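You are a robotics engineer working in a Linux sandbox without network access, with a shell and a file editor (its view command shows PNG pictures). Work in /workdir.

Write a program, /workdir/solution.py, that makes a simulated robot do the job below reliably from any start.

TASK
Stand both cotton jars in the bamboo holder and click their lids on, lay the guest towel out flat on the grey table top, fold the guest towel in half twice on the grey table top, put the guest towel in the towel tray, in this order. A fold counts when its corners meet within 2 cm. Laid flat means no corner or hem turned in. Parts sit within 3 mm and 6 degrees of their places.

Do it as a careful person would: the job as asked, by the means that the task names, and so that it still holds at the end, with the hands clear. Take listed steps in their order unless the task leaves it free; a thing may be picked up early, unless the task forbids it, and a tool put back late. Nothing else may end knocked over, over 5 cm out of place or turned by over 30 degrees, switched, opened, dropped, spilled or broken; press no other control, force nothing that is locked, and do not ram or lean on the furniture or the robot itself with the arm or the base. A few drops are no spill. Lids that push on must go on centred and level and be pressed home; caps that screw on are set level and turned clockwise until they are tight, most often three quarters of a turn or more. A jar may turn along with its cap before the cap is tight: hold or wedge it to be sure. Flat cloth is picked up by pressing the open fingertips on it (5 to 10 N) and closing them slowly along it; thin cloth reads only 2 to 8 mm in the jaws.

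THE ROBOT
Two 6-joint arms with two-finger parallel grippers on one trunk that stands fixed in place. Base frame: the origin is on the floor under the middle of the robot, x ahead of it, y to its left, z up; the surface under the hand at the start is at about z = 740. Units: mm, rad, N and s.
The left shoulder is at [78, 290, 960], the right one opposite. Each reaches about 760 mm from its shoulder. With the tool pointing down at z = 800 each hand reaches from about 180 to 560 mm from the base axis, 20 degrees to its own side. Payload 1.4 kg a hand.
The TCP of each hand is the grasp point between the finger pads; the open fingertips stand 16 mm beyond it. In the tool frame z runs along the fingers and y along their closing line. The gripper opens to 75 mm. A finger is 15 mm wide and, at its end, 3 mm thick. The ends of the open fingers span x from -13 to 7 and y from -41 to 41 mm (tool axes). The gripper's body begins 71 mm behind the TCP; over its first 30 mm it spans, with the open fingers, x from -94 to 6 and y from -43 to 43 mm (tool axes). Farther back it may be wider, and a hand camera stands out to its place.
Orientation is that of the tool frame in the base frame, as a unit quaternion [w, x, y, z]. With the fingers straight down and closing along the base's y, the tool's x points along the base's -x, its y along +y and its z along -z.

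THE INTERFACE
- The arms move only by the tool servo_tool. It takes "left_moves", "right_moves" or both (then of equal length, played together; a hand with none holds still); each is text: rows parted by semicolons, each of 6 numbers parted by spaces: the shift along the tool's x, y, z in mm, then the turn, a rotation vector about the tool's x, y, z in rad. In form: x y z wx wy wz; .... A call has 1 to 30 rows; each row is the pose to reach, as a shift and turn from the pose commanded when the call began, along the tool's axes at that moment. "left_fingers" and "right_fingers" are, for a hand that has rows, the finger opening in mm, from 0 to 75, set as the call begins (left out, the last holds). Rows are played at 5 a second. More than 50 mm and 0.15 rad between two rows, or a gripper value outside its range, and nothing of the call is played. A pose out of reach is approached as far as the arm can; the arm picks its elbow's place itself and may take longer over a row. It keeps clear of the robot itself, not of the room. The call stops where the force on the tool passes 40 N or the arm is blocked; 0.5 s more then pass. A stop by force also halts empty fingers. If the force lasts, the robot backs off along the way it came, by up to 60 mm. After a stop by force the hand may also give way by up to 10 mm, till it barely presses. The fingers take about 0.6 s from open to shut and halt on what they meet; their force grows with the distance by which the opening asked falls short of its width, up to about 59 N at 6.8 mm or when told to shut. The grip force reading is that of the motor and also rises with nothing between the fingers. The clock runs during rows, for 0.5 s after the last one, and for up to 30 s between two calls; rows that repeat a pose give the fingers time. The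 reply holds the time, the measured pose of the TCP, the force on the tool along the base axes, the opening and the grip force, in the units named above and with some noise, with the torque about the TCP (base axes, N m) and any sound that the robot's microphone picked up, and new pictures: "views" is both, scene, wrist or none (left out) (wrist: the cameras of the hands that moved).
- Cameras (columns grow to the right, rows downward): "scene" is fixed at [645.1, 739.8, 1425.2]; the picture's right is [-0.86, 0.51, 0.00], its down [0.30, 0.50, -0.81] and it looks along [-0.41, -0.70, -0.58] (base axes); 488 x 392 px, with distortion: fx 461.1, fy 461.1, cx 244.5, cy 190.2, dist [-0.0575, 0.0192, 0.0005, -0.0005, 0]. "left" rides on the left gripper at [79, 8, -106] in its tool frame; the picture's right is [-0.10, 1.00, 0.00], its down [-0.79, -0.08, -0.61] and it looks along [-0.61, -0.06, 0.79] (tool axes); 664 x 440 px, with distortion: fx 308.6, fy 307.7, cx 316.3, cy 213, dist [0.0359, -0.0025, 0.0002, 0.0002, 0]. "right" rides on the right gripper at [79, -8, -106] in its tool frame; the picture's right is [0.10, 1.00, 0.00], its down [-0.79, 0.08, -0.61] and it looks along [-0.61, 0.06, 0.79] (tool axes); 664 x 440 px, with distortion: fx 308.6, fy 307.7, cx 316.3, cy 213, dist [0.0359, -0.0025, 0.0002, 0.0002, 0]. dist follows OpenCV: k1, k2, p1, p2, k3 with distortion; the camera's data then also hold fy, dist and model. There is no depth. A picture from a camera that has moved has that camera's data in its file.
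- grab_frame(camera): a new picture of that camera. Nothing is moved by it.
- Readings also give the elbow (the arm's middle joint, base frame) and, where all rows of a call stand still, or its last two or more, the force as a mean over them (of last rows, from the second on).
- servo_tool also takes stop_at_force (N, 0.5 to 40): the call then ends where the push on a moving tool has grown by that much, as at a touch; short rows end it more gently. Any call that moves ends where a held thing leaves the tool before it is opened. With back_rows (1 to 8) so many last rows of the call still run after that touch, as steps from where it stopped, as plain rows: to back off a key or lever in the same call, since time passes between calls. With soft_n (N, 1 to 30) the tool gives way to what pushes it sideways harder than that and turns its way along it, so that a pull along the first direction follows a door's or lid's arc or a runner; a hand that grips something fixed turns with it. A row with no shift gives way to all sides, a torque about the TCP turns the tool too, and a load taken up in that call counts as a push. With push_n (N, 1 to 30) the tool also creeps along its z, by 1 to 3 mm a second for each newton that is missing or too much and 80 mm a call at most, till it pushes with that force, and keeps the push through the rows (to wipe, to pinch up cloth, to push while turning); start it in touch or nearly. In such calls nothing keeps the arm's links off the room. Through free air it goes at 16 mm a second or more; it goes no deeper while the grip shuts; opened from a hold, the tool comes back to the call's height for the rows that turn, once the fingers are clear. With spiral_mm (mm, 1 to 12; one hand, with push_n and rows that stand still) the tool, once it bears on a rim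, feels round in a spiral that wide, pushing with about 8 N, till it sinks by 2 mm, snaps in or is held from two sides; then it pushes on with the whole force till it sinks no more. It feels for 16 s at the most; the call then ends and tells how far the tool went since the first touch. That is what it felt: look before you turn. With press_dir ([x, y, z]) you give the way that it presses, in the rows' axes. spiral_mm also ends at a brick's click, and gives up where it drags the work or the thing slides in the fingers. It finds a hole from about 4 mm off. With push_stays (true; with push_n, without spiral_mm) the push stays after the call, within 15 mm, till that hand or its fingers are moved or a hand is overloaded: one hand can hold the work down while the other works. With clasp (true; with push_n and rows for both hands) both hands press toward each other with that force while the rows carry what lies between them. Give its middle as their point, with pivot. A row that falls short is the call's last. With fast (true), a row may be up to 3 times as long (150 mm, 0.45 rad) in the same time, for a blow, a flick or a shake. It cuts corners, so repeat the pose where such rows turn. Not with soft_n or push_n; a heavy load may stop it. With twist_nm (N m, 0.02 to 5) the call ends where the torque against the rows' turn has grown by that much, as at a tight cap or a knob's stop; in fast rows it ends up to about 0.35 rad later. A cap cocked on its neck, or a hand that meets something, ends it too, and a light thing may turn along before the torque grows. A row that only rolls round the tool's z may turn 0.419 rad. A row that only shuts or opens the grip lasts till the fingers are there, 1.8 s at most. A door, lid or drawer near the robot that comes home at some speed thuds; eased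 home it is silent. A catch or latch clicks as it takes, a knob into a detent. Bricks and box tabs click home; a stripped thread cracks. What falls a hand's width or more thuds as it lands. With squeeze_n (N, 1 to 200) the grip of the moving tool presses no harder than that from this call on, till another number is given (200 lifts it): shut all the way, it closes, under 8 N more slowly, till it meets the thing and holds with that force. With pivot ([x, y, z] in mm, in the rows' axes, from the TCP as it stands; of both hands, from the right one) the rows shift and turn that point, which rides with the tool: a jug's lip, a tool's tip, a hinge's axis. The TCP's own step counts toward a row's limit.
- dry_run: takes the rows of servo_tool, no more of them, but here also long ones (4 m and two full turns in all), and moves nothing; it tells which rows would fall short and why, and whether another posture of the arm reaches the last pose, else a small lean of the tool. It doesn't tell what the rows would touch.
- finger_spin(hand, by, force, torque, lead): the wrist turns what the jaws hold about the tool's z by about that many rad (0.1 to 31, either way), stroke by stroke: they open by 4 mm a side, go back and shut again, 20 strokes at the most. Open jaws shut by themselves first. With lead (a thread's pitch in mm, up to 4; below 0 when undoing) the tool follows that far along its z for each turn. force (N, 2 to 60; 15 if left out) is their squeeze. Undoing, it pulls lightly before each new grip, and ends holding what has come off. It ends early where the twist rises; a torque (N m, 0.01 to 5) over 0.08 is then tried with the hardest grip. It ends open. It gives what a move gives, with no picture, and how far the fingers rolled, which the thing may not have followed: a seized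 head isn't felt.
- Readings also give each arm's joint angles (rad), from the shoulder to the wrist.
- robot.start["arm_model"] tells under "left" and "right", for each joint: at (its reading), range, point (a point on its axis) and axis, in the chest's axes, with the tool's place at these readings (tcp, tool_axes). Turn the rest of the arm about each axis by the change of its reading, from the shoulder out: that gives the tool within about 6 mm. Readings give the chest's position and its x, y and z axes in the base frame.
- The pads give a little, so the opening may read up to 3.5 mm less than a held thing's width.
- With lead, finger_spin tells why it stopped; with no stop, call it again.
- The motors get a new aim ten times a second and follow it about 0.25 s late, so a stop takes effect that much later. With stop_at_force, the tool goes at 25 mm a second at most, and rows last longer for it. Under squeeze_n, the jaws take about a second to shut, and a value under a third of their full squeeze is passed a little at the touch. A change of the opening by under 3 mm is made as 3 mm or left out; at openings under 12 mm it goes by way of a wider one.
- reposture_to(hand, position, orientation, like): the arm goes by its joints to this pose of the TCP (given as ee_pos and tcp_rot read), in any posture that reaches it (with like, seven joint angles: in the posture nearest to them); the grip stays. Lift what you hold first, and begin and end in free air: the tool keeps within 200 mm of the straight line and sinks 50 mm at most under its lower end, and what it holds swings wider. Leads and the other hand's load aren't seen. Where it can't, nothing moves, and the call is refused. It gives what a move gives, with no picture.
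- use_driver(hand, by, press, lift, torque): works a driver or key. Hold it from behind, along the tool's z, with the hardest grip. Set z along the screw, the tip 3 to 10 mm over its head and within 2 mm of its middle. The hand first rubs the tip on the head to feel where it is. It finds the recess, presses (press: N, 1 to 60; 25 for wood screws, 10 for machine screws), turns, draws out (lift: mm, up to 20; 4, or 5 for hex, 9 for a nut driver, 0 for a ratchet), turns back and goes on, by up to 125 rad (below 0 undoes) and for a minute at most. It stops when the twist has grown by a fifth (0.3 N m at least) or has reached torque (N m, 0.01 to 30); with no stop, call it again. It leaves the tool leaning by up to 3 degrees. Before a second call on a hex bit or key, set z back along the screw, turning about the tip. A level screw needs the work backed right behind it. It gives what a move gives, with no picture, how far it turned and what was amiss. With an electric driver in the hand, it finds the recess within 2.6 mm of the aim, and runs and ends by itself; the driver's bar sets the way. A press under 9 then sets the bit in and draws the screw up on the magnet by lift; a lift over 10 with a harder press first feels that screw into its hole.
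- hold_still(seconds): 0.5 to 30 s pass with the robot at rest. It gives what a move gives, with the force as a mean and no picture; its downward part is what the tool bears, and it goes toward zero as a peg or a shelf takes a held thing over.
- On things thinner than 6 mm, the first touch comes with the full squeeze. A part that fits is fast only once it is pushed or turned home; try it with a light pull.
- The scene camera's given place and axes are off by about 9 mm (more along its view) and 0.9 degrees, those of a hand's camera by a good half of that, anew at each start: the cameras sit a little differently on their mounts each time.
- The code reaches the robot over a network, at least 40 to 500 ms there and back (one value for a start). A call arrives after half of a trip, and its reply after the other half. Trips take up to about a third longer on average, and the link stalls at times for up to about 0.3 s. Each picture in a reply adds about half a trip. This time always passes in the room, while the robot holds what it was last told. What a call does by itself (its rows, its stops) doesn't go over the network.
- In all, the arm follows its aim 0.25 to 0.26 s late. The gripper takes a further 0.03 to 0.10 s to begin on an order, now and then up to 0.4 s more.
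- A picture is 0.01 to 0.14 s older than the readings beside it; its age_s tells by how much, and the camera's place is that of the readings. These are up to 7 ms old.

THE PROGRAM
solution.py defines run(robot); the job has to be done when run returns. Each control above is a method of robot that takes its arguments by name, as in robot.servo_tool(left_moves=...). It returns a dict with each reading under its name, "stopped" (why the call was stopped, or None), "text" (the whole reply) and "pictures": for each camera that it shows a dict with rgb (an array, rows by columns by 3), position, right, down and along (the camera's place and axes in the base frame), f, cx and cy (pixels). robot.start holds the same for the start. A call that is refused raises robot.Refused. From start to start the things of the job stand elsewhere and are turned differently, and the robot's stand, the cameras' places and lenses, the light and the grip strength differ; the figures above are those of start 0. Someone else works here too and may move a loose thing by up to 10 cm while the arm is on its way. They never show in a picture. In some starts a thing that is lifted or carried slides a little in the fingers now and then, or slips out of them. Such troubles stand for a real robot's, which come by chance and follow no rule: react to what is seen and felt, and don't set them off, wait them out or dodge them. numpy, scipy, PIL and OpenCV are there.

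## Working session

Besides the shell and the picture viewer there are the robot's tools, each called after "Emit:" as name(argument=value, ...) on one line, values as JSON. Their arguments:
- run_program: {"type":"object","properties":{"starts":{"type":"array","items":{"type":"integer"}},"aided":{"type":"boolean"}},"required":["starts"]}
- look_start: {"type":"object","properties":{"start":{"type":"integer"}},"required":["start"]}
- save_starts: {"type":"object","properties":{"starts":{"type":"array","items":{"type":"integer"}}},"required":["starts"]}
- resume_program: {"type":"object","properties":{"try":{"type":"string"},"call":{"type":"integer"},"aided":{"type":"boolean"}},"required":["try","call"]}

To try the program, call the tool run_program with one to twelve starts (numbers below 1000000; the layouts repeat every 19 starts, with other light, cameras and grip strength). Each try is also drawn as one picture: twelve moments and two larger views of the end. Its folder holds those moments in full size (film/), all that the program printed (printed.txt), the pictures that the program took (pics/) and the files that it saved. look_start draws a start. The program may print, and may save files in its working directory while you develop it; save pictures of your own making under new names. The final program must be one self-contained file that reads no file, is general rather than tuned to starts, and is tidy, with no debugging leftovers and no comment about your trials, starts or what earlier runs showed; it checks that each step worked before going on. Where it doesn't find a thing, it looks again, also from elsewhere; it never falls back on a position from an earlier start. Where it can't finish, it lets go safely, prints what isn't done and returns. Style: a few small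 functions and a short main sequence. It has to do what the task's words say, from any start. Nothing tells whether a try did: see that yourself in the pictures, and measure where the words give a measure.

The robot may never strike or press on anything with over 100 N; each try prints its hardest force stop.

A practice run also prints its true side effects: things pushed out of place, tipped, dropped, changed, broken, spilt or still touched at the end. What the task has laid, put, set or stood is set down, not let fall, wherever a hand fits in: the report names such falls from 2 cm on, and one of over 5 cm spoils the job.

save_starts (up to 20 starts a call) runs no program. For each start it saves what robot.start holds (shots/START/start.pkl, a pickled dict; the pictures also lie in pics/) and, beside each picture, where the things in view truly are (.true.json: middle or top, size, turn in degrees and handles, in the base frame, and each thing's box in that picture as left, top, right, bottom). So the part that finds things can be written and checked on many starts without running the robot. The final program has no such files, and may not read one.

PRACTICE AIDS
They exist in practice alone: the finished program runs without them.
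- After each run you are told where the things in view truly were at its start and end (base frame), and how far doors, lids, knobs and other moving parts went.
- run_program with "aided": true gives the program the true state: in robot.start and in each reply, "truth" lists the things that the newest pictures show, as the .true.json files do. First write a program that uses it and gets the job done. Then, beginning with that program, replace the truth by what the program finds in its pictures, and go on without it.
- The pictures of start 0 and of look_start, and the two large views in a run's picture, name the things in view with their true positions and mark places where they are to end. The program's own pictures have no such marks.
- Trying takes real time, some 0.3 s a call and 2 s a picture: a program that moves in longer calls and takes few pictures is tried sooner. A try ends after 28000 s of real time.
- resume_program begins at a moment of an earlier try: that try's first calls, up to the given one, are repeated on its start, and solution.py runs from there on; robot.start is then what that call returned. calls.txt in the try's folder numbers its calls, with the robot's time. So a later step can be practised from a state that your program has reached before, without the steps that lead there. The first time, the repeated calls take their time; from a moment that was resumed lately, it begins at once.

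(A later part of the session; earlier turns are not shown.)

View /workdir/tmp/v.png

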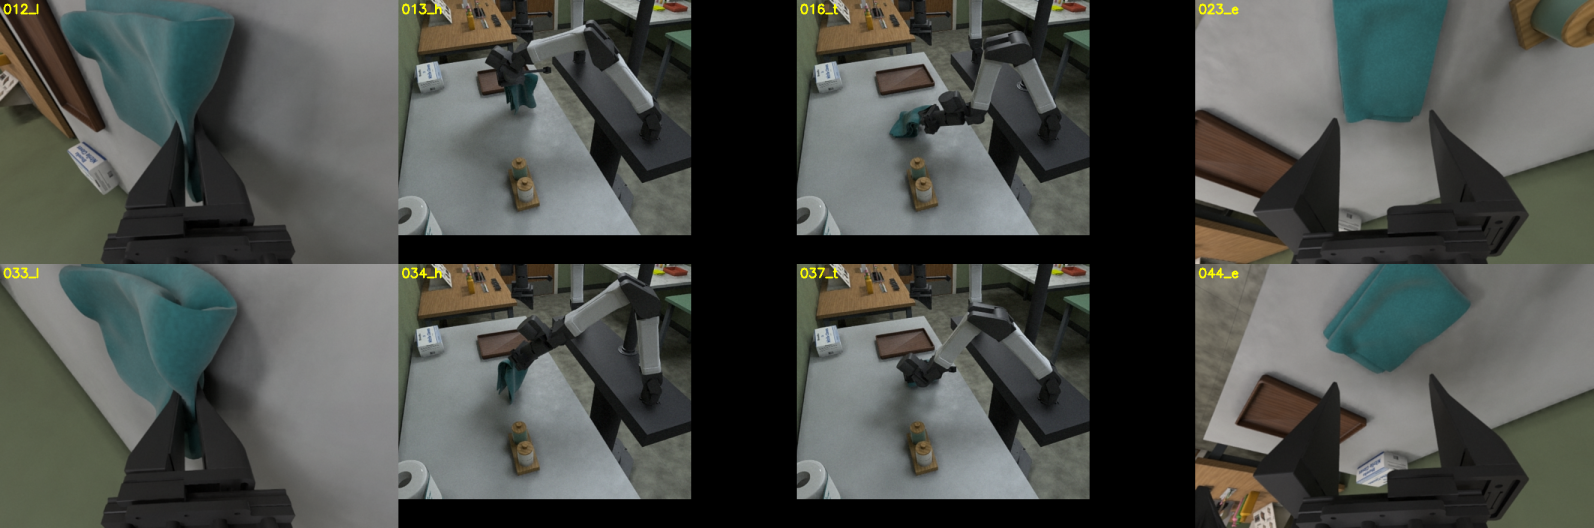

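```bash
cd /workdir; wc -l src/*.py; cat src/p1_*.py src/p2_*.py
```

```text
   254 src/p1_geometry.py
    87 src/p2_motion.py
   302 src/p3_vision.py
   338 src/p4_scene.py
   343 src/p5_jars.py
   892 src/p6_towel.py
  2216 total
"""Stand two cotton jars in their holder and lid them; flatten, fold and put away a guest towel.

The arms' readings are centimetres and degrees off, so the program first looks round with the hand
cameras and fits the arms' errors together with the places of the things. All poses after that are
true ones: 4 x 4 matrices in the base frame, in millimetres.
"""
import copy
import itertools
from collections import namedtuple
from contextlib import suppress
from functools import cached_property
from operator import itemgetter

import cv2
import numpy as np
from scipy.ndimage import gaussian_filter1d, map_coordinates, maximum_filter1d
from scipy.spatial.transform import Rotation

TABLE = 740.0
UP = np.array([0.0, 0.0, 1.0])
by_first = itemgetter(0)


class Failed(Exception):
    """A step could not be done."""


# ---------------------------------------------------------------- geometry

def turn(vector):
    return cv2.Rodrigues(np.asarray(vector, float))[0]


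def turn_of(rotation):
    sine = (rotation - rotation.T)[[2, 0, 1], [1, 2, 0]] / 2
    if np.trace(rotation) < 0:
        return Rotation.from_matrix(rotation).as_rotvec()
    return sine / np.sinc(np.arctan2(length(sine), (np.trace(rotation) - 1) / 2) / np.pi)


def about_y(angle):
    return turn([0, angle, 0])


def about_z(angle):
    return turn([0, 0, angle])


def frame(place=(0, 0, 0), rotation=None):
    pose = np.eye(4)
    pose[:3, 3] = place
    if rotation is not None:
        pose[:3, :3] = rotation
    return pose


def nudge(twist):
    return frame(twist[:3], turn(twist[3:]))


def twist_of(pose):
    return np.r_[pose[:3, 3], turn_of(pose[:3, :3])]


def inverse(pose):
    return frame(-pose[:3, 3] @ pose[:3, :3], pose[:3, :3].T)


def carry(pose, points):
    return np.asarray(points, float) @ pose[:3, :3].T + pose[:3, 3]


def shifted(pose, shift):
    return frame(shift) @ pose


def raised(pose, z):
    return shifted(pose, UP * max(0, z - pose[2, 3]))


def between(first, last, share):
    swing = turn(share * turn_of(first[:3, :3].T @ last[:3, :3]))
    return frame(first[:3, 3] + share * (last[:3, 3] - first[:3, 3]), first[:3, :3] @ swing)


def length(vector):
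    return np.sqrt(np.einsum("...i,...i", vector, vector))


def unit(vector):
    return vector / (length(vector)[..., None] + 1e-12)


def heading(vector):
    return np.arctan2(vector[1], vector[0])


def toward(angle):
    return np.array([np.cos(angle), np.sin(angle)])


def left_of(vector):
    return np.stack([-vector[..., 1], vector[..., 0]], -1)


def at_height(place, z):
    return np.array([place[0], place[1], z])


def off_segment(points, first, last):
    share = np.clip((points - first) @ (last - first) / (length(last - first) ** 2 + 1e-9), 0, 1)
    return length(points - first - share[..., None] * (last - first))


# ---------------------------------------------------------------- the arms' geometry

DOWN = np.diag([-1.0, 1.0, -1.0])
LOWEST = np.array([-2.583, -1.536, 0.5, -1.536, 0.035, -2.059])
HIGHEST = np.array([3.019, 2.059, 3.054, 1.536, 3.107, 2.059])
UPPER_ARM, FOREARM, WRIST_DROP = 264.0, np.array([245.0, 0, 60]), 74.0
WRIST_TO_TCP = np.array([44.0, 0, 166.3])
# The arm's errors: six joint offsets, the shift and lean of its foot, the give of four joints.
USUAL_ERRORS = np.r_[np.zeros(10), -0.012, 0, 1e-3, 1.8e-3, 5.5e-3, 0.03]
ERROR_SPREAD = np.r_[0.02, 0.02, 0.02, 0.06, 0.04, 0.06, 12, 7, 6, 0.004, 0.008, 0.002, 5e-4, 1e-3, 2e-3, 0.016]
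STIFFNESS = np.array([420.0, 420.0, 280.0, 24.0, 24.0, 24.0])
CAMERA_MOUNT = {"left": frame([79.5, 7.9, -105.7], turn([-0.496, -0.548, 1.602])),
                "right": frame([79.5, -7.9, -105.7], turn([-0.533, -0.484, 1.416]))}


def aimed(bearing, tilt=0.0, spin=0.0):
    """The tool pointing down, leaned out along a bearing by tilt and rolled about its axis by spin."""
    return about_z(bearing) @ about_y(-tilt) @ about_z(spin) @ DOWN


class Arm:
    """One arm: its chain of joints, its fitted errors and its camera's mount."""

    def __init__(self, name):
        self.name = name
        self.side = 1.0 if name == "left" else -1.0
        self.foot = np.array([60.0, 300.0 * self.side, 960.0])
        self.errors = USUAL_ERRORS.copy()
        self.mount = CAMERA_MOUNT[name]
        self.white = self.reading = self.joints = self.opening = self.force = self.held = self.order = None
        self.calls = 0

    def chain(self, joints):
        """The tool's pose and the places of shoulder, elbow and the two wrist joints, as built."""
        rotation = about_z(-self.side * joints[0])
        places = [self.foot + rotation[:, 0] * 20]
        links = (UP * UPPER_ARM, FOREARM, -UP * WRIST_DROP)
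        for angle, link in zip(joints[1:4] - [0, np.pi / 2, np.pi / 2], links):
            rotation = rotation @ about_y(angle)
            places.append(places[-1] + rotation @ link)
        rotation = rotation @ turn([self.side * (joints[4] - np.pi / 2), 0, 0])
        rotation = rotation @ about_z(self.side * joints[5]) @ DOWN
        return frame(places[-1] + rotation @ WRIST_TO_TCP, rotation), np.array(places)

    def solve(self, pose):
        """The joint angles of a pose as built; one out of reach gives a straight elbow."""
        wrist = carry(pose, -WRIST_TO_TCP) - self.foot
        bearing = heading(wrist)
        m = about_z(-bearing) @ pose[:3, :3] @ DOWN
        pitch, sway = np.arctan2(m[0, 2], m[2, 2]), np.arcsin(np.clip(-m[1, 2], -1, 1))
        out = length(wrist[:2]) - 20 + WRIST_DROP * np.sin(pitch)
        up = wrist[2] + WRIST_DROP * np.cos(pitch)
        fore = length(FOREARM)
        bend = np.arccos(np.clip((out**2 + up**2 - UPPER_ARM**2 - fore**2) / (2 * UPPER_ARM * fore), -1, 1))
        shoulder = np.arctan2(out, up) - np.arctan2(fore * np.sin(bend), UPPER_ARM + fore * np.cos(bend))
        elbow = bend + np.arctan2(FOREARM[2], FOREARM[0])
        return np.array([-self.side * bearing, shoulder, elbow, pitch + np.pi - shoulder - elbow,
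                         np.pi / 2 + self.side * sway, self.side * np.arctan2(m[1, 0], m[1, 1])])

    def load(self, joints):
        """The torque of the arm's own weight on its second to fifth joint, in N m."""
        tool, places = self.chain(joints)
        middles = np.vstack([(places[:3] + places[1:]) / 2, places[3] + tool[:3, :3] @ [5, 0, 57]])
        weights = np.array([12.8, 9.8, 4.4, 11.3]) / 1000
        moments = np.array([weights[k:] @ (middles[k:, :2] - places[k, :2]) for k in range(4)])
        out = toward(-self.side * joints[0])
        return np.r_[moments[:3] @ out, self.side * np.cos(joints[1:4].sum()) * moments[3] @ left_of(out)]

    def truly(self, joints, errors=None, load=None):
        """Where the tool truly is when the motors read these angles."""
        errors = self.errors if errors is None else errors
        give = np.r_[0, errors[12:] * (self.load(joints) if load is None else load), 0]
        stand = frame(self.foot) @ nudge(errors[6:12]) @ frame(-self.foot)
        return stand @ self.chain(joints + errors[:6] + give)[0]

    def to_joints(self, pose):
        """The motor angles that put the tool truly at a pose."""
        stand = frame(self.foot) @ nudge(self.errors[6:12]) @ frame(-self.foot)
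        joints = self.solve(inverse(stand) @ pose) - self.errors[:6]
        return joints - np.r_[0, self.errors[12:] * self.load(joints), 0]

    def slack(self, pose):
        """How far, in rad, the joints stay from their ends, and the elbow from straight; below zero: out of reach."""
        joints = self.to_joints(pose)
        return min(((joints - LOWEST) * [1, 1, 0.5, 1, 1, 1]).min(), (HIGHEST - joints).min())

    def eased(self, pose):
        """A pose, leaned outward as far as it takes to keep the elbow bent: a straight arm reads false forces."""
        axis = at_height(-left_of(toward(self.bearing(pose[:3, 3]))), 0)
        poses = (frame(pose[:3, 3], turn(angle * axis) @ pose[:3, :3]) for angle in np.arange(0, 0.6, 0.03))
        return next((one for one in poses if self.to_joints(one)[2] > LOWEST[2] + 0.06), pose)

    def pressing(self, pose, force):
        """The pose to aim at so that the soft joints push straight down with a force, the tool resting at a pose."""
        joints = self.to_joints(pose)
        levers = self.chain(joints)[0][2, 3] - np.array([self.chain(joints + step)[0][2, 3] for step in np.eye(6) / 1000])
        return self.truly(joints + force * levers / STIFFNESS)

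    def swing(self, first, last):
        """Poses from one to another with the joints turning evenly, no lower than a straight line."""
        start, end = self.to_joints(first), self.to_joints(last)
        count = rows_between(first, last, ROW_SHIFT)
        path = [self.truly(start + (end - start) * (k + 1) / count) for k in range(count)]
        heights = np.linspace(first[2, 3], last[2, 3], count + 1)[1:]
        return [raised(pose, z) for pose, z in zip(path[:-1], heights)] + [last]

    def bearing(self, place):
        return heading(np.asarray(place)[:2] - self.foot[:2])

    def distance(self, place):
        return length(np.asarray(place)[:2] - self.foot[:2])

    def polar(self, inward, distance, z, tilt=0.0, spin=0.0):
        """A pose by its bearing toward the robot's middle and its distance from the arm's foot."""
        bearing = -self.side * inward
        place = at_height(self.foot[:2] + distance * toward(bearing), z)
        return frame(place, aimed(bearing, tilt, -self.side * spin))

    def body(self, pose=None):
        """Points along the arm and its hand, at a pose or as they stand."""
        tool, places = self.chain(self.joints if pose is None else self.to_joints(pose))
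        line = np.vstack([places, carry(tool, [[-44, 0, -100], [0, 0, -30], [0, 0, -100], [79, 0, -106]])])
        return np.linspace(line[:-1], line[1:], 6).reshape(-1, 3)

    @property
    def pose(self):
        return self.truly(self.joints)

    @property
    def place(self):
        return self.pose[:3, 3]

    @property
    def aim(self):
        """The pose that the arm was last told to take."""
        return self.truly(self.solve(self.order))

    def built(self, pose):
        """What the arm reads when it truly is at a pose."""
        return self.chain(self.to_joints(pose))[0]


# ---------------------------------------------------------------- moving

ROW_SHIFT, ROW_TURN = 45.0, 0.13


def rows_between(first, last, step):
    shift = length(last[:3, 3] - first[:3, 3])
    swing = length(turn_of(first[:3, :3].T @ last[:3, :3]))
    return int(np.ceil(max(1, shift / step, swing / ROW_TURN)))


class Rig:
    """The robot, commanded in true poses."""

    def __init__(self, robot):
        self.robot, self.heard, self.stopped = robot, "", False
        self.arms = (Arm("left"), Arm("right"))
        self.note(robot.start)
        for arm in self.arms:
            arm.order = arm.reading

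    def other(self, arm):
        return self.arms[arm is self.arms[0]]

    def note(self, reply):
        self.reply = reply
        self.heard += str(reply.get("heard", ""))
        for arm in self.arms:
            w, x, y, z = reply[arm.name + "_tcp_rot"]
            arm.reading = frame(reply[arm.name + "_ee_pos"], Rotation.from_quat([x, y, z, w]).as_matrix())
            arm.joints = arm.solve(arm.reading)
            arm.opening = reply[arm.name + "_opening"]
            arm.force = np.array(reply[arm.name + "_ft_force"])

    def send(self, rows, fingers=None, touching=False, **options):
        """Play {arm: [pose from the last order, ...]} in one call; tell whether it stopped early."""
        for arm, poses in rows.items():
            options[arm.name + "_moves"] = "; ".join(" ".join("%.4f" % v for v in twist_of(p)) for p in poses)
            if fingers is not None:
                options[arm.name + "_fingers"] = fingers
        self.note(self.robot.servo_tool(**options))
        self.stopped = bool(self.reply["stopped"]) or any("out of reach" in key for key in self.reply)
        for arm, poses in rows.items():
            # The standing order is not told: after a stop or a push it is the reading, and near it in free air.
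            arm.calls = 1 if self.stopped or "push_n" in options else min(arm.calls + 1, 6)
            arm.order = between(arm.reading, arm.order @ poses[-1], 1 if touching and arm.calls > 1 else 1 - 1 / arm.calls)
        return self.stopped

    def play(self, steps, views=None, **options):
        """Play {arm: [pose, ...]}, a row for each pose."""
        count = len(next(iter(steps.values())))
        for begin in range(0, count, 30):
            if views and begin + 30 >= count:
                options["views"] = views
            if self.send({arm: [inverse(arm.order) @ arm.built(pose) for pose in poses[begin:begin + 30]]
                          for arm, poses in steps.items()}, **options):
                break
        return self.stopped

    def move(self, ways, step=ROW_SHIFT, rest=0, **options):
        """Move in straight lines through {arm: [pose, ...]}, both arms in time, and rest so many rows."""
        steps = {arm: [arm.aim] for arm in ways}
        for index in range(max(len(way) for way in ways.values())):
            goals = {arm: arm.eased(way[min(index, len(way) - 1)]) for arm, way in ways.items()}
            count = max(rows_between(steps[arm][-1], goal, step) for arm, goal in goals.items())
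            for arm, goal in goals.items():
                steps[arm] += [between(steps[arm][-1], goal, (k + 1) / count) for k in range(count)]
        return self.play({arm: poses[1:] + poses[-1:] * rest for arm, poses in steps.items()}, **options)

    def stay(self, arms, rows, **options):
        return self.send({arm: [np.eye(4)] * rows for arm in arms}, **options)

    def press(self, arm, force):
        """Push straight down from where the tool rests, slowly up to a force, and ease off again."""
        shares = np.r_[np.linspace(0.1, 1, 10), 1, 1, 0.7, 0.4, 0.15, 0]
        return self.play({arm: [arm.pressing(arm.pose, force * share) for share in shares]})

    def views(self, *arms):
        """Pictures from some hands, once they have come to rest."""
        for _ in range(4):
            before = [arm.place for arm in arms]
            self.stay(arms, 1, views="wrist")
            if max(length(arm.place - place) for arm, place in zip(arms, before)) < 2.5:
                break
        return [View(arm, self.reply["pictures"][arm.name], self.other(arm).body()) for arm in arms]
```

```bash
cd /workdir; cat src/p3_*.py src/p4_*.py
```

```text
# ---------------------------------------------------------------- pictures

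# A finger's outline as the hand camera sees it, with the jaws wide open (tool frame).
FINGER = np.array([[6.3, 60, -48.8], [6, 45.1, -12.1], [5.8, 40.2, 16], [4.6, 37.9, 16],
                   [-5.1, 37.6, 15.2], [-17.5, 37.6, 1.4], [-45, 39.3, -30]])


class View:
    """A hand camera's picture, with the reading of its arm."""

    def __init__(self, arm, picture, beside):
        self.arm, self.picture, self.beside = arm, picture, beside
        self.joints, self.opening = arm.joints, arm.opening

    @property
    def camera(self):
        return self.arm.truly(self.joints) @ self.arm.mount

    def pixels(self, points):
        """Where points given in the camera's frame show in the picture."""
        lens = self.picture
        x, y = np.moveaxis(points[..., :2] / np.maximum(points[..., 2:], 1.0), -1, 0)
        r2 = np.minimum(x * x + y * y, 3.0)
        gain = 1 + float(lens["dist"][0]) * r2 + float(lens["dist"][1]) * r2 * r2
        return np.stack([lens["f"] * x * gain + lens["cx"], lens["fy"] * y * gain + lens["cy"]], -1)

    @cached_property
    def layers(self):
        """Brightness and colour differences, with the table as white."""
        rgb = cv2.GaussianBlur(self.picture["rgb"].astype(np.float32), (0, 0), 0.7) / self.arm.white
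        red, green, blue = cv2.split(rgb)
        light = (red + green + blue) / 3
        return {"light": light, "dark": -light, "either": light, "brown": red - blue, "green": 2 * (green - red),
                "tint": cv2.GaussianBlur(2 * (green - red) / (light + 0.05), (0, 0), 1.0)}

    def coloured(self, name):
        light = self.layers["light"] + 0.05
        brown, green = self.layers["brown"] / light, self.layers["green"] / light
        if name == "bamboo":
            return (brown > 0.33) & (-green < 1.04 * brown) & (-green > 0.6 * brown)
        if name == "walnut":
            return (brown > 0.33) & (-green > 1.04 * brown)
        if name == "sage":
            return (green > 0.17) & (green < 0.58) & (brown > -0.36 * green) & (brown < 0)
        if name == "teal":
            return (green > 0.5) & (brown < -0.38 * green) & (brown > -0.9 * green)
        return (light > 0.6) & (abs(brown) < 0.07) & (abs(green) < 0.08)

    @cached_property
    def clear(self):
        """The pixels that neither this hand nor the other arm covers."""
        covered = np.zeros(self.picture["rgb"].shape[:2], np.uint8)
        to_camera = inverse(self.arm.mount)
        finger = np.vstack([FINGER, [[-45, 39, -70], [6, 62, -75]]]) - [0, (75 - self.opening) / 2, 0]
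        for side in (1, -1):
            cv2.fillPoly(covered, [self.pixels(carry(to_camera, finger * [1, side, 1])).astype(np.int32)], 1)
        covered[int(self.pixels(carry(to_camera, [6, 0, -60]))[1]) - 15:] = 1
        for point in carry(inverse(self.camera), self.beside):
            if point[2] > 60 and length(point[:2]) < 1.7 * point[2]:
                radius = 60 * self.picture["f"] * length(point) / point[2] ** 2
                cv2.circle(covered, self.pixels(point).astype(int).tolist(), int(radius), 1, -1)
        clear = cv2.dilate(covered, np.ones((11, 11), np.uint8)) == 0
        clear[:2] = clear[:, :2] = clear[:, -2:] = False
        return clear

    def without(self, bodies):
        """This view with the pixels left out that some bodies cover, each given by points on it."""
        covered = np.zeros(self.clear.shape, np.uint8)
        for points in bodies:
            near = carry(inverse(self.camera), points)
            near = near[near[:, 2] > np.maximum(20, 0.6 * length(near[:, :2]))]
            if len(near):
                cv2.fillConvexPoly(covered, cv2.convexHull(self.pixels(near).astype(np.int32)), 1)
        view = copy.copy(self)
        view.layers, view.clear = self.layers, self.clear & (covered == 0)
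        return view

    def from_above(self, image, grid, z):
        """An image of this view laid on a level plane, and how well each cell is seen (0: not at all)."""
        camera = self.camera.astype(np.float32)
        rays = np.dstack([grid.places, np.full(grid.places.shape[:2], z, np.float32)]) - camera[:3, 3]
        points = rays @ camera[:3, :3]
        where = self.pixels(points).astype(np.float32)
        distance = length(rays)
        seen = cv2.remap(self.clear.astype(np.uint8), where, None, cv2.INTER_NEAREST) > 0
        seen &= (points[..., 2] > 30) & (-rays[..., 2] > 0.4 * distance)
        sharpness = -rays[..., 2] * 400 / distance**2
        return cv2.remap(image.astype(np.float32), where, None, cv2.INTER_LINEAR), seen * sharpness


class Grid:
    """Square cells on the table; rows run along y and columns along x."""

    def __init__(self, centre, reach, cell):
        steps = np.arange(-int(reach / cell), int(reach / cell) + 1) * cell
        self.cell = cell
        self.places = (np.dstack(np.meshgrid(steps, steps)) + np.asarray(centre)[:2]).astype(np.float32)

    def index(self, places):
        return (np.asarray(places)[..., :2] - self.places[0, 0]) / self.cell

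    def read(self, image, places):
        return sample(image, self.index(places))


def sample(image, where):
    return map_coordinates(image, [where[..., 1], where[..., 0]], float, order=1)


def table_white(pictures):
    """The colour that the table has for one camera."""
    rgb = np.vstack([p["rgb"][:170:4, ::4].reshape(-1, 3) for p in pictures]).astype(np.float32)
    light = rgb.mean(1, keepdims=True) + 1
    bright = light[:, 0] > np.percentile(light, 85)
    tint = np.median((rgb / light)[bright], 0)
    alike = (abs(rgb / light - tint).max(1) < 0.025) & (light[:, 0] > 0.7 * light[bright].min())
    return tint * np.median(light[alike])


# ---------------------------------------------------------------- shapes, and fitting them to pictures

def ring(radius, z, x=0.0):
    angles = np.linspace(0, 2 * np.pi, 48, endpoint=False)
    return np.c_[x + radius * np.cos(angles), radius * np.sin(angles), np.full(48, z)]


def slab(long, wide, heights):
    return np.array(list(itertools.product((-long / 2, long / 2), (-wide / 2, wide / 2), heights)))


def drum(radius, heights):
    return np.vstack([ring(radius, z) for z in heights])


JAR_RADIUS, JAR_HEIGHT = 24.5, 70.0
LID_PLUG, LID_TOP, KNOB_TOP = 6.0, 12.6, 28.0
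POCKET_SPACING, POCKET_FLOOR, HOLDER_TOP = 43.0, 8.0, 20.0
JARS = ("green jar", "white jar")
LOOSE = JARS + ("lid",)

# size: the footprint (one number: round). spot: a colour, its height, the cell to search with, and the
# bands, by distance from the footprint's edge, that have the colour and that lack it. outlines: convex
# bodies, each with the layer that is higher inside it and the pixels by which blur makes it look wider.
Kind = namedtuple("Kind", "size height spot outlines")
KINDS = {
    "holder": Kind((160, 72), HOLDER_TOP, ("bamboo", 10, 5, (-40, -3), (12, 20)),
                   [(slab(160.4, 72.1, (0.6, HOLDER_TOP)), "brown", -0.26)]
                   + [(ring(25.9, 19.8, x), "dark", -0.12) for x in (-POCKET_SPACING, POCKET_SPACING)]),
    "tray": Kind((230, 290), 25, ("walnut", 12, 10, (-50, -6), (14, 34)),
                 [(slab(227, 287.4, (4.8, 26.9)), "brown", -0.26)]),
    "table": Kind((1400, 700), 0, ("grey", 0, 16, (-90, -8), (8, 70)), [(slab(1400.7, 697, (-1.1,)), "light", 0.58)]),
    "lid": Kind((49,), KNOB_TOP, ("bamboo", 10, 2.5, (-25, -3), (6, 12)),
                [(drum(24.4, (LID_PLUG, LID_TOP)), "brown", -0.26)]),
    "green jar": Kind((49,), JAR_HEIGHT, ("sage", 69, 1.5, (-3, -0.5), (-25, -15)),
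                      [(drum(24.3, (1.5, 70.4)), "tint", -0.14)]),
    "white jar": Kind((49,), JAR_HEIGHT, ("ridge", 69.8, 1.5, (-2.5, -0.5), (-7, -4.5)),
                      [(ring(22.4, 69.8), "dark", -0.7), (ring(23.8, 69.8), "light", 0.5),
                       (drum(24.3, (1.5, 70.4)), "either", 0)]),
    "towel": Kind((240,), 60, None, []),
}


def outside(kind, places):
    """How far places, in a thing's own frame, lie outside its footprint."""
    size = np.array(KINDS[kind].size)
    if len(size) == 1:
        return length(places[..., :2]) - size[0] / 2
    beyond = abs(places[..., :2]) - size / 2
    return length(np.maximum(beyond, 0)) + np.minimum(beyond.max(-1), 0)


def evidence(views, colour, grid, z):
    """From -1 to 1: how surely each cell has a colour, over all views that see it; 0 where none does."""
    total, weight = 0.0, 1e-6
    for view in views:
        if colour == "ridge":
            light, seen = view.from_above(view.layers["light"], grid, z)
            vote = np.clip((light / (cv2.GaussianBlur(light, (0, 0), 2.5) + 0.05) - 0.96) / 0.04, -1, 1)
            vote *= 1 - view.from_above(view.coloured("bamboo"), grid, z)[0]
        else:
            vote, seen = view.from_above(np.where(view.coloured(colour), 1, -0.99), grid, z)
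        total, weight = total + vote * seen**2, weight + seen**2
    return (total / weight).astype(np.float32)


def spot(views, kind, centre, reach, foot=TABLE, count=1):
    """The likeliest rough poses of a kind of thing near a place, as (score, pose)."""
    size = KINDS[kind].size
    colour, z, cell, with_colour, without = KINDS[kind].spot
    span = length(size) / 2 + max(without[1], 2)
    grid, stencil = Grid(centre, reach + span, cell), Grid((0, 0), span, cell)
    votes = evidence(views, colour, grid, foot + z)
    yaws = np.arange(0, np.pi, 4 * cell / length(size)) if len(size) == 2 else [0.0]
    scores = []
    for yaw in yaws:
        away = outside(kind, stencil.places @ about_z(yaw)[:2, :2])
        within, around = ((away >= low) & (away <= high) for low, high in (with_colour, without))
        pattern = (within / within.sum() - around / around.sum()) / 2
        scores.append(cv2.filter2D(votes, -1, pattern.astype(np.float32), borderType=cv2.BORDER_CONSTANT))
    best = np.where(length(grid.places - np.asarray(centre)[:2]) <= reach, np.max(scores, 0), -1)
    found = []
    for _ in range(count):
        at = np.unravel_index(best.argmax(), best.shape)
        yaw = yaws[np.argmax([score[at] for score in scores])]
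        found.append((best[at], frame(at_height(grid.places[at], foot), about_z(yaw))))
        best[length(grid.places - grid.places[at]) < 0.9 * min(size)] = -1
    return found


def silhouette(seen, body):
    """Points, three pixels or so apart, on the outline of a convex body, and the outline's direction."""
    near = carry(seen, body)
    if near[:, 2].min() > 30:
        corners = body[cv2.convexHull((near[:, :2] / near[:, 2:]).astype(np.float32), returnPoints=False)[:, 0]]
    else:
        corners = body[cv2.convexHull(body[:, :2].astype(np.float32), clockwise=True, returnPoints=False)[:, 0]]
    return along(corners, np.roll(corners, -1, 0), max(length(near).min() / 100, length(np.ptp(body, axis=0)) / 150))


def along(starts, ends, spacing):
    counts = np.maximum(1, length(ends - starts) / spacing).astype(int)
    shares = np.concatenate([(np.arange(n) + 0.5) / n for n in counts])[:, None]
    starts, ends = np.repeat(starts, counts, 0), np.repeat(ends, counts, 0)
    return starts + shares * (ends - starts), unit(ends - starts)


def edge_offsets(view, seen, points, directions, layer, blur, reach):
    """For outline points: how they move in the picture with the thing's twist, how far off their
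    edges are (nan: none), and which of them are in sight."""
    near = carry(seen, points)
    where = view.pixels(near)
    outward = -left_of(unit(view.pixels(near + 0.01 * directions @ seen[:3, :3].T) - where))
    steps = np.arange(-reach - 1, reach + 1.1, 0.25)
    across = where[:, None] + steps[:, None] * outward[:, None]
    in_sight = (near[:, 2] > 30) & (sample(view.clear, across[:, ::8]).min(1) > 0.99)
    profile = sample(view.layers[layer], across)
    drop = profile[:, :-4] - profile[:, 4:]
    drop = abs(drop) if layer == "either" else drop
    best = drop.argmax(1)
    sharp = (drop.max(1) > 0.025) & (best > 0) & (best < drop.shape[1] - 1)
    depth = np.maximum(near[:, 2:], 30)
    pull = np.c_[outward, -(outward * near[:, :2] / depth).sum(1)] * view.picture["f"] / depth @ seen[:3, :3]
    return np.c_[pull, np.cross(points, pull)], np.where(sharp, steps[2:-2][best] - blur, np.nan), in_sight


Fit = namedtuple("Fit", "seen gain offset shown matched")
ON_TABLE = np.array([30, 30, 1.0, 0.005, 0.005, 0.3])
ROUGHLY = np.array([30, 30, 15, 0.03, 0.03, 0.3])


def fit_outlines(view, seen, trace, reach, spread):
    """Fit a thing's pose in the camera's frame to the edges along trace(pose).

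    The fit tells what the edges say of a further twist (gain @ twist = offset, in units of their
    noise), the share of the outline that is in sight and the share of that with an edge on it.
    """
    guess = seen
    for reach in np.maximum(2, reach * np.array([1, 0.7, 0.4, 0.2, 0.1, 0])):
        parts = [edge_offsets(view, seen, *part, np.round(reach)) for part in trace(seen)]
        gain, offset, in_sight = (np.concatenate(column) for column in zip(*parts))
        used = in_sight & np.isfinite(offset)
        if used.sum() < 12:
            return None
        gain, offset, twist = gain[used], offset[used], np.zeros(6)
        for tolerance in (reach, reach / 2, reach / 4):
            weight = np.sqrt(min(1, 20 / used.sum())) / 0.25 / np.hypot(1, (offset - gain @ twist) / tolerance) ** 2
            twist = np.linalg.lstsq(np.vstack([gain * weight[:, None], np.diag(1 / spread)]),
                                    np.r_[offset * weight, twist_of(inverse(seen) @ guess) / spread])[0]
        seen, offset = seen @ nudge(twist), offset - gain @ twist
    summary = np.linalg.qr(np.c_[gain, offset] * weight[:, None], "r")[:6]
    return Fit(seen, summary[:, :6], summary[:, 6], in_sight.mean(), (abs(offset) < 0.8).sum() / in_sight.sum())


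def fit(view, kind, pose, reach, spread=ON_TABLE):
    """Fit a kind of thing to a view, from a rough pose; a jar in its pocket has its foot hidden."""
    hidden = 11 if kind in JARS and abs(pose[2, 3] - TABLE - POCKET_FLOOR) < 4 else -np.inf

    def trace(seen):
        return [(*silhouette(seen, np.maximum(body, [-np.inf, -np.inf, hidden])), layer, blur)
                for body, layer, blur in KINDS[kind].outlines]

    return fit_outlines(view, inverse(view.camera) @ pose, trace, reach, spread)


def fit_mount(arm, pictures):
    """Find how the camera sits on its hand from the open fingers, which stand still in all pictures."""
    mean = dict(pictures[0], rgb=np.mean([p["rgb"] for p in pictures], 0))
    view = View(arm, mean, [])
    view.clear = np.ones(mean["rgb"].shape[:2], bool)
    built = CAMERA_MOUNT[arm.name]
    fingers = [carry(inverse(built), finger) for finger in (FINGER[::-1], FINGER * [1, -1, 1])]
    points, directions = along(np.vstack([f[:-1] for f in fingers]), np.vstack([f[1:] for f in fingers]), 1.5)
    shifts = np.array(list(itertools.product(np.arange(-16, 17.0), np.arange(-16, 17.0), np.arange(-15, 16.0, 3))))
< truncated lines 296-369 >
...kind):
    """Sightings of a thing that there is one of, each view on its own, before the arms are fitted."""
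    finds = []
    for view in views:
        score, pose = spot([view], kind, view.arm.foot, 800)[0]
        found = fit(view, kind, pose, 10, ROUGHLY) if score > 0.45 else None
        if convincing(found):
            finds.append((view, pose, found))
    if not finds:
        return []
    middle = min((pose for _, pose, _ in finds), key=lambda p: sum(length(p - q)[:2].sum() for _, q, _ in finds))
    thing, sightings = Thing(kind, middle), []
    for view, pose, found in finds:
        if pose[:3, 0] @ middle[:3, 0] < 0:
            found = fit(view, kind, pose @ frame(rotation=about_z(np.pi)), 10, ROUGHLY)
        if found and length(pose[:2, 3] - middle[:2, 3]) < 130 and abs(pose[:3, 0] @ middle[:3, 0]) > 0.9:
            sightings.append(Sighting(view.arm, view.joints, thing, found))
    return sightings


# Where the hands look from at first: degrees inward, distance, height, degrees of tilt and of spin.
SURVEY = [(-70, 200, 985, -5, 0), (-30, 190, 975, -10, 0), (-15, 330, 1120, 35, 100), (0, 190, 975, -10, 0),
          (10, 330, 990, 5, 0), (15, 300, 920, 10, 35), (25, 330, 1120, 35, -100), (38, 330, 1000, 5, 0),
          (48, 210, 975, -10, 0)]
NEEDED = {"table": 1, "holder": 1, "tray": 1, "lid": 2, "green jar": 1, "white jar": 1}
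PLATFORM, PLATFORM_HALF = np.array([50, 0, 828]), np.array([118, 437, 33])
PLATFORM_POINTS = PLATFORM + PLATFORM_HALF * list(itertools.product(np.linspace(-1, 1, 17), np.linspace(-1, 1, 60), (-1, 1)))


def hand_points(opening):
    """Points on the fingers, the gripper's body and the camera, in the tool's frame."""
    finger = np.vstack([FINGER, [[-20, 45, -12], [6, 62, -72], [-45, 55, -72]]]) - [0, (75 - opening) / 2, 0]
    finger = np.vstack([finger, (finger + np.roll(finger, 1, 0)) / 2])
    body = np.array(list(itertools.product((-94, -60, -27, 6), (-43, 0, 43), (-71, -105, -150))))
    camera = np.array(list(itertools.product((40, 65, 93), (-22, 22), (-96, -125))))
    return np.vstack([finger, finger * [1, -1, 1], body, camera])


class Scene:
    """What is known of the things on the table, and moves that keep clear of them."""

    def __init__(self, rig):
        self.rig, self.things, self.sightings, self.barred = rig, [], [], []

    def all(self, *kinds):
        return [thing for thing in self.things if thing.kind in kinds]

    def one(self, kind):
        return self.all(kind)[0]

    def inside_table(self, places):
        return -outside("table", carry(inverse(self.one("table").pose), np.insert(places[..., :2], 2, 0, -1)))

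    def stand_gap(self, points):
        """The least distance of some points from the robot's platform and from the feet of its arms."""
        gaps = [(abs(points - PLATFORM) - PLATFORM_HALF).max(1)]
        gaps += [np.maximum(length((points - arm.foot)[:, :2]) - 66, abs(points[:, 2] - 930) - 80) for arm in self.rig.arms]
        return np.min(gaps)

    def gap(self, points, ignore=()):
        """The least distance of some points from the things and from the robot's stand."""
        gaps = [self.stand_gap(points)]
        for thing in self.things:
            if thing.kind != "table" and thing not in ignore:
                local = carry(inverse(thing.pose), points)
                gaps.append(np.maximum(outside(thing.kind, local), local[:, 2] - KINDS[thing.kind].height).min())
        return min(gaps)

    def room(self, arm, pose, opening=None, ignore=()):
        """The least distance of a hand, and of what it holds, from anything.

        The robot keeps its own distance from its stand, and goes by its readings for that.
        """
        points = hand_points(arm.opening if opening is None else opening)
        as_read = self.stand_gap(carry(arm.built(pose), points)) - 2
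        if arm.held:
            points = np.vstack([points, carry(arm.held.pose, drum(JAR_RADIUS, (0, 20))[::4])])
        points = carry(pose, points)
        return min(as_read, self.gap(points, ignore), points[:, 2].min() - TABLE)

    def way(self, arm, goal, room=12):
        """The lowest way to a pose that has room, or else the one with most room: up, across and down."""
        start, best = arm.aim, (-np.inf, None)
        room = min(room, max(12, min(self.room(arm, start), self.room(arm, goal)) - 5))
        for level in np.arange(min(start[2, 3], goal[2, 3]), max(start[2, 3], goal[2, 3], 980) + 12, 12):
            across = [raised(start, level)] + arm.swing(raised(start, level), raised(goal, level))
            halves = [between(a, b, 0.5) for a, b in zip(across, across[1:])]
            least = min(min(self.room(arm, pose), 1000 * arm.slack(pose)) for pose in across[1:-1] + halves)
            if least >= room:
                return across + [goal]
            best = max(best, (least, across), key=by_first)
        return best[1] + [goal]

    def go(self, goals, room=12, **options):
        return self.rig.move({arm: self.way(arm, goal, room) for arm, goal in goals.items()}, **options)

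    def look(self, goals, room=40, **options):
        self.go(goals, room, rest=1, **options)
        return self.rig.views(*goals)

    def park(self, *arms):
        goals = {arm: arm.polar(-0.3, 240, 980) for arm in arms}
        goals = {arm: goal for arm, goal in goals.items() if length(arm.place - goal[:3, 3]) > 30}
        if goals:
            self.go(goals, room=40)

    def viewpoint(self, arm, place, distance, swerve=0.0):
        """The steepest pose from which a hand's camera sees a place well clear of the fingers."""
        ahead = arm.mount[:3, 3] + distance * np.array([-0.29, 0, 0.957])
        for tilt, closer in itertools.product(np.radians(np.arange(-15, 55, 5)), (1, 0.87)):
            rotation = aimed(arm.bearing(place) + swerve, tilt)
            pose = frame(place - rotation @ (ahead * [1, 1, closer]), rotation)
            if arm.slack(pose) > 0.06 and self.room(arm, pose, 75) > 25 and pose[2, 3] > TABLE + 125:
                return pose
        return None

    def view_of(self, arm, place, distance, swerve=0.0):
        """A list with one hand's view of a place, the other being parked; it is empty if that is out of reach."""
        pose = self.viewpoint(arm, place, distance, swerve)
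        if pose is None:
            return []
        self.park(self.rig.other(arm))
        return self.look({arm: pose})

    def bare(self, view, thing):
        """A view without what may hide a thing: the jars in the holder, or the robot's platform."""
        if thing.kind == "holder":
            return view.without([jar.body for jar in self.all(*JARS)])
        return view.without([PLATFORM_POINTS]) if thing.kind in LOOSE else view

    def sight(self, views, reach):
        """Fit each thing in each view, from where it is thought to be."""
        sightings = []
        for view, thing in itertools.product(views, [thing for thing in self.all(*NEEDED) if thing.seat is None]):
            found = fit(self.bare(view, thing), thing.kind, thing.pose, reach, ROUGHLY)
            if convincing(found, 0.45 if len(KINDS[thing.kind].size) == 1 else 0.05, 0.5):
                sightings.append(Sighting(view.arm, view.joints, thing, found))
        return sightings

    def discover(self, views, kind):
        """Add the things of a kind that are still missing and that the views bear out."""
        for score, pose in spot(views, kind, (350, 0), 720, count=5):
            thing = Thing(kind, pose)
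            if len(self.all(kind)) == NEEDED[kind] or score < (0.2 if kind == "table" else 0.4):
                break
            if kind == "table" or (self.inside_table(thing.place) > 0 and self.gap(thing.place[None], self.all("towel")) > 10
                                   and any(convincing(fit(v, kind, pose, 6, ROUGHLY), 0.35) for v in views)):
                self.things.append(thing)

    def missing(self):
        return [kind for kind, count in NEEDED.items() if len(self.all(kind)) < count]

    def learn(self, views, reach):
        """Look for what is missing, and fit arms and things to the views anew."""
        for kind in self.missing():
            self.discover(views, kind)
        self.sightings = self.sight(views, reach)
        adjust(self.rig.arms, self.sightings, 5)

    def least_seen(self, views):
        """The place on the table, within an arm's reach, of which the views show least."""
        grid = Grid((350, 0), 720, 20)
        seen = np.max([view.from_above(view.clear, grid, TABLE + 50)[1] for view in views], 0)
        near = np.min([length(grid.places - arm.foot[:2]) for arm in self.rig.arms], 0) < 700
        lack = cv2.blur(near * (self.inside_table(grid.places) > 20) * np.maximum(0, 0.6 - seen), (7, 7))
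        return at_height(grid.places[np.unravel_index(lack.argmax(), lack.shape)], TABLE + 30)

    def survey(self):
        """Look round and find the things; each arm sees holder and tray if it can, which ties the two together."""
        arms, views = self.rig.arms, []
        for posts in zip(SURVEY[::-1], SURVEY):
            views += self.look({arm: arm.polar(np.radians(p[0]), p[1], p[2], *np.radians(p[3:]))
                                for arm, p in zip(arms, posts)})
        for arm in arms:
            pictures = [view.picture for view in views if view.arm is arm]
            arm.white = table_white(pictures)
            fit_mount(arm, pictures)
        seen = self.calibrate(views)
        for arm, thing in itertools.product(arms, self.all("holder", "tray")):
            if seen.count((arm, thing.kind)) < 2:
                views += self.view_of(arm, thing.place, 400)
        self.calibrate(views)
        for _ in range(6):
            if self.missing():
                place = self.least_seen(views)
                views += self.view_of(min(arms, key=lambda arm: arm.distance(place)), place, 380)
                self.learn(views, 5)
        if self.missing():
            raise Failed("found no " + " and no ".join(self.missing()))

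    def calibrate(self, views):
        """Fit arms and things to some views, from coarse to fine; tell which arm has seen which landmark well."""
        arms, self.things = self.rig.arms, []
        for arm in arms:
            arm.errors = USUAL_ERRORS.copy()
        rough = first_sightings(views, "holder") + first_sightings(views, "tray")
        if rough:
            adjust(arms, rough)
        self.discover(views, "table")
        if not self.things:
            raise Failed("found no table")
        for reach in (20, 12):
            adjust(arms, rough + self.sight(views, reach), 5)
        for reach in (8, 4):
            self.learn(views, reach)
        grid = Grid((350, 0), 500, 10)
        heap = cv2.blur(evidence(views, "teal", grid, TABLE + 15), (17, 17)) - length(grid.places) / 2000
        self.things.append(Thing("towel", frame(at_height(grid.places.reshape(-1, 2)[heap.argmax()], TABLE))))
        return [(sighting.arm, sighting.thing.kind) for sighting in rough]

    def moved(self, thing, pose):
        """Note a thing's new pose, with what stands on it; the sightings made so far keep the old ones."""
        change = pose @ inverse(thing.pose)
        riders = [other for other in self.things if other.place[2] > thing.place[2] + 1
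                  and outside(thing.kind, carry(inverse(thing.pose), other.place)) < 0]
        for one in [thing] + riders:
            before = copy.copy(one)
            self.sightings = [s._replace(thing=before) if s.thing is one else s for s in self.sightings]
            one.pose = change @ one.pose

    def footings(self, view, thing):
        """The poses that look like a thing's own from a view: a loose one may have dropped onto the holder or a jar."""
        if thing.kind not in LOOSE or thing.seat is not None:
            return [thing.pose]
        holder, ray = self.one("holder"), thing.place + UP * KINDS[thing.kind].height / 2 - view.camera[:3, 3]
        sunk = POCKET_FLOOR + (JAR_HEIGHT - LID_PLUG) * (thing.kind == "lid")
        poses = [shifted(thing.pose, ray * (TABLE + z - thing.place[2]) / ray[2]) for z in (0, HOLDER_TOP, sunk)]
        on_top, in_seat = (carry(inverse(holder.pose), pose[:3, 3]) for pose in poses[1:])
        borne = [True, outside("holder", on_top) < 8, length(abs(in_seat[:2]) - [POCKET_SPACING, 0]) < 10]
        return list(itertools.compress(poses, borne))

    def measure(self, view, thing, shown=0.2):
        """A thing's pose as one view shows it, if it is about where it was."""
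        bare, best = self.bare(view, thing), (0, None)
        for guess in self.footings(view, thing):
            found = fit(bare, thing.kind, guess, 8)
            if convincing(found, shown, {"white jar": 0.38, "green jar": 0.45}.get(thing.kind, 0.6)):
                pose = view.camera @ found.seen
                yaw = heading(pose[:, 0]) * (len(KINDS[thing.kind].size) - 1)
                best = max(best, (found.matched, frame(at_height(pose[:2, 3], guess[2, 3]), about_z(yaw))), key=by_first)
        return best[1]

    def refind(self, view, thing, near=None):
        """Measure a thing anew, also if someone has moved it; tell how far off it was (None: not found)."""
        before = thing.place
        pose = self.measure(view, thing)
        if pose is None:
            others = [other.place for other in self.all(thing.kind) if other is not thing]
            for score, guess in spot([view], thing.kind, before if near is None else near, 150, before[2], count=2):
                if pose is None and score > 0.3 and all(length(guess[:2, 3] - p[:2]) > 25 for p in others):
                    if guess[:3, 0] @ thing.pose[:3, 0] < 0:
                        guess = guess @ frame(rotation=about_z(np.pi))
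                    pose = self.measure(view, Thing(thing.kind, guess, thing.seat), 0.4)
        if pose is None:
            return None
        if length(twist_of(inverse(thing.pose) @ pose) * [1, 1, 1, 0, 0, 80 * (thing.kind == "holder")]) > 4:
            self.moved(thing, pose)
        self.sightings += self.sight([view], 5)
        adjust(self.rig.arms, self.sightings, 2)
        pose = self.measure(view, thing)
        thing.pose = thing.pose if pose is None else pose
        return length(thing.place - before)

    def search(self, thing, also=()):
        """Look for a thing from above, where it was and at other places, from one side after the other."""
        for swerve, place in itertools.product((0, 0.7, -0.7), [thing.place, *also]):
            place = at_height(place, thing.place[2] + KINDS[thing.kind].height / 2)
            arms = sorted(self.rig.arms, key=lambda arm: (arm.held is not None, arm.distance(place)))
            for view in self.view_of(arms[0], place, 360, swerve) or self.view_of(arms[1], place, 360, swerve):
                if self.refind(view, thing, place) is not None:
                    return view
        raise Failed("the %s is not to be found" % thing.kind)
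```

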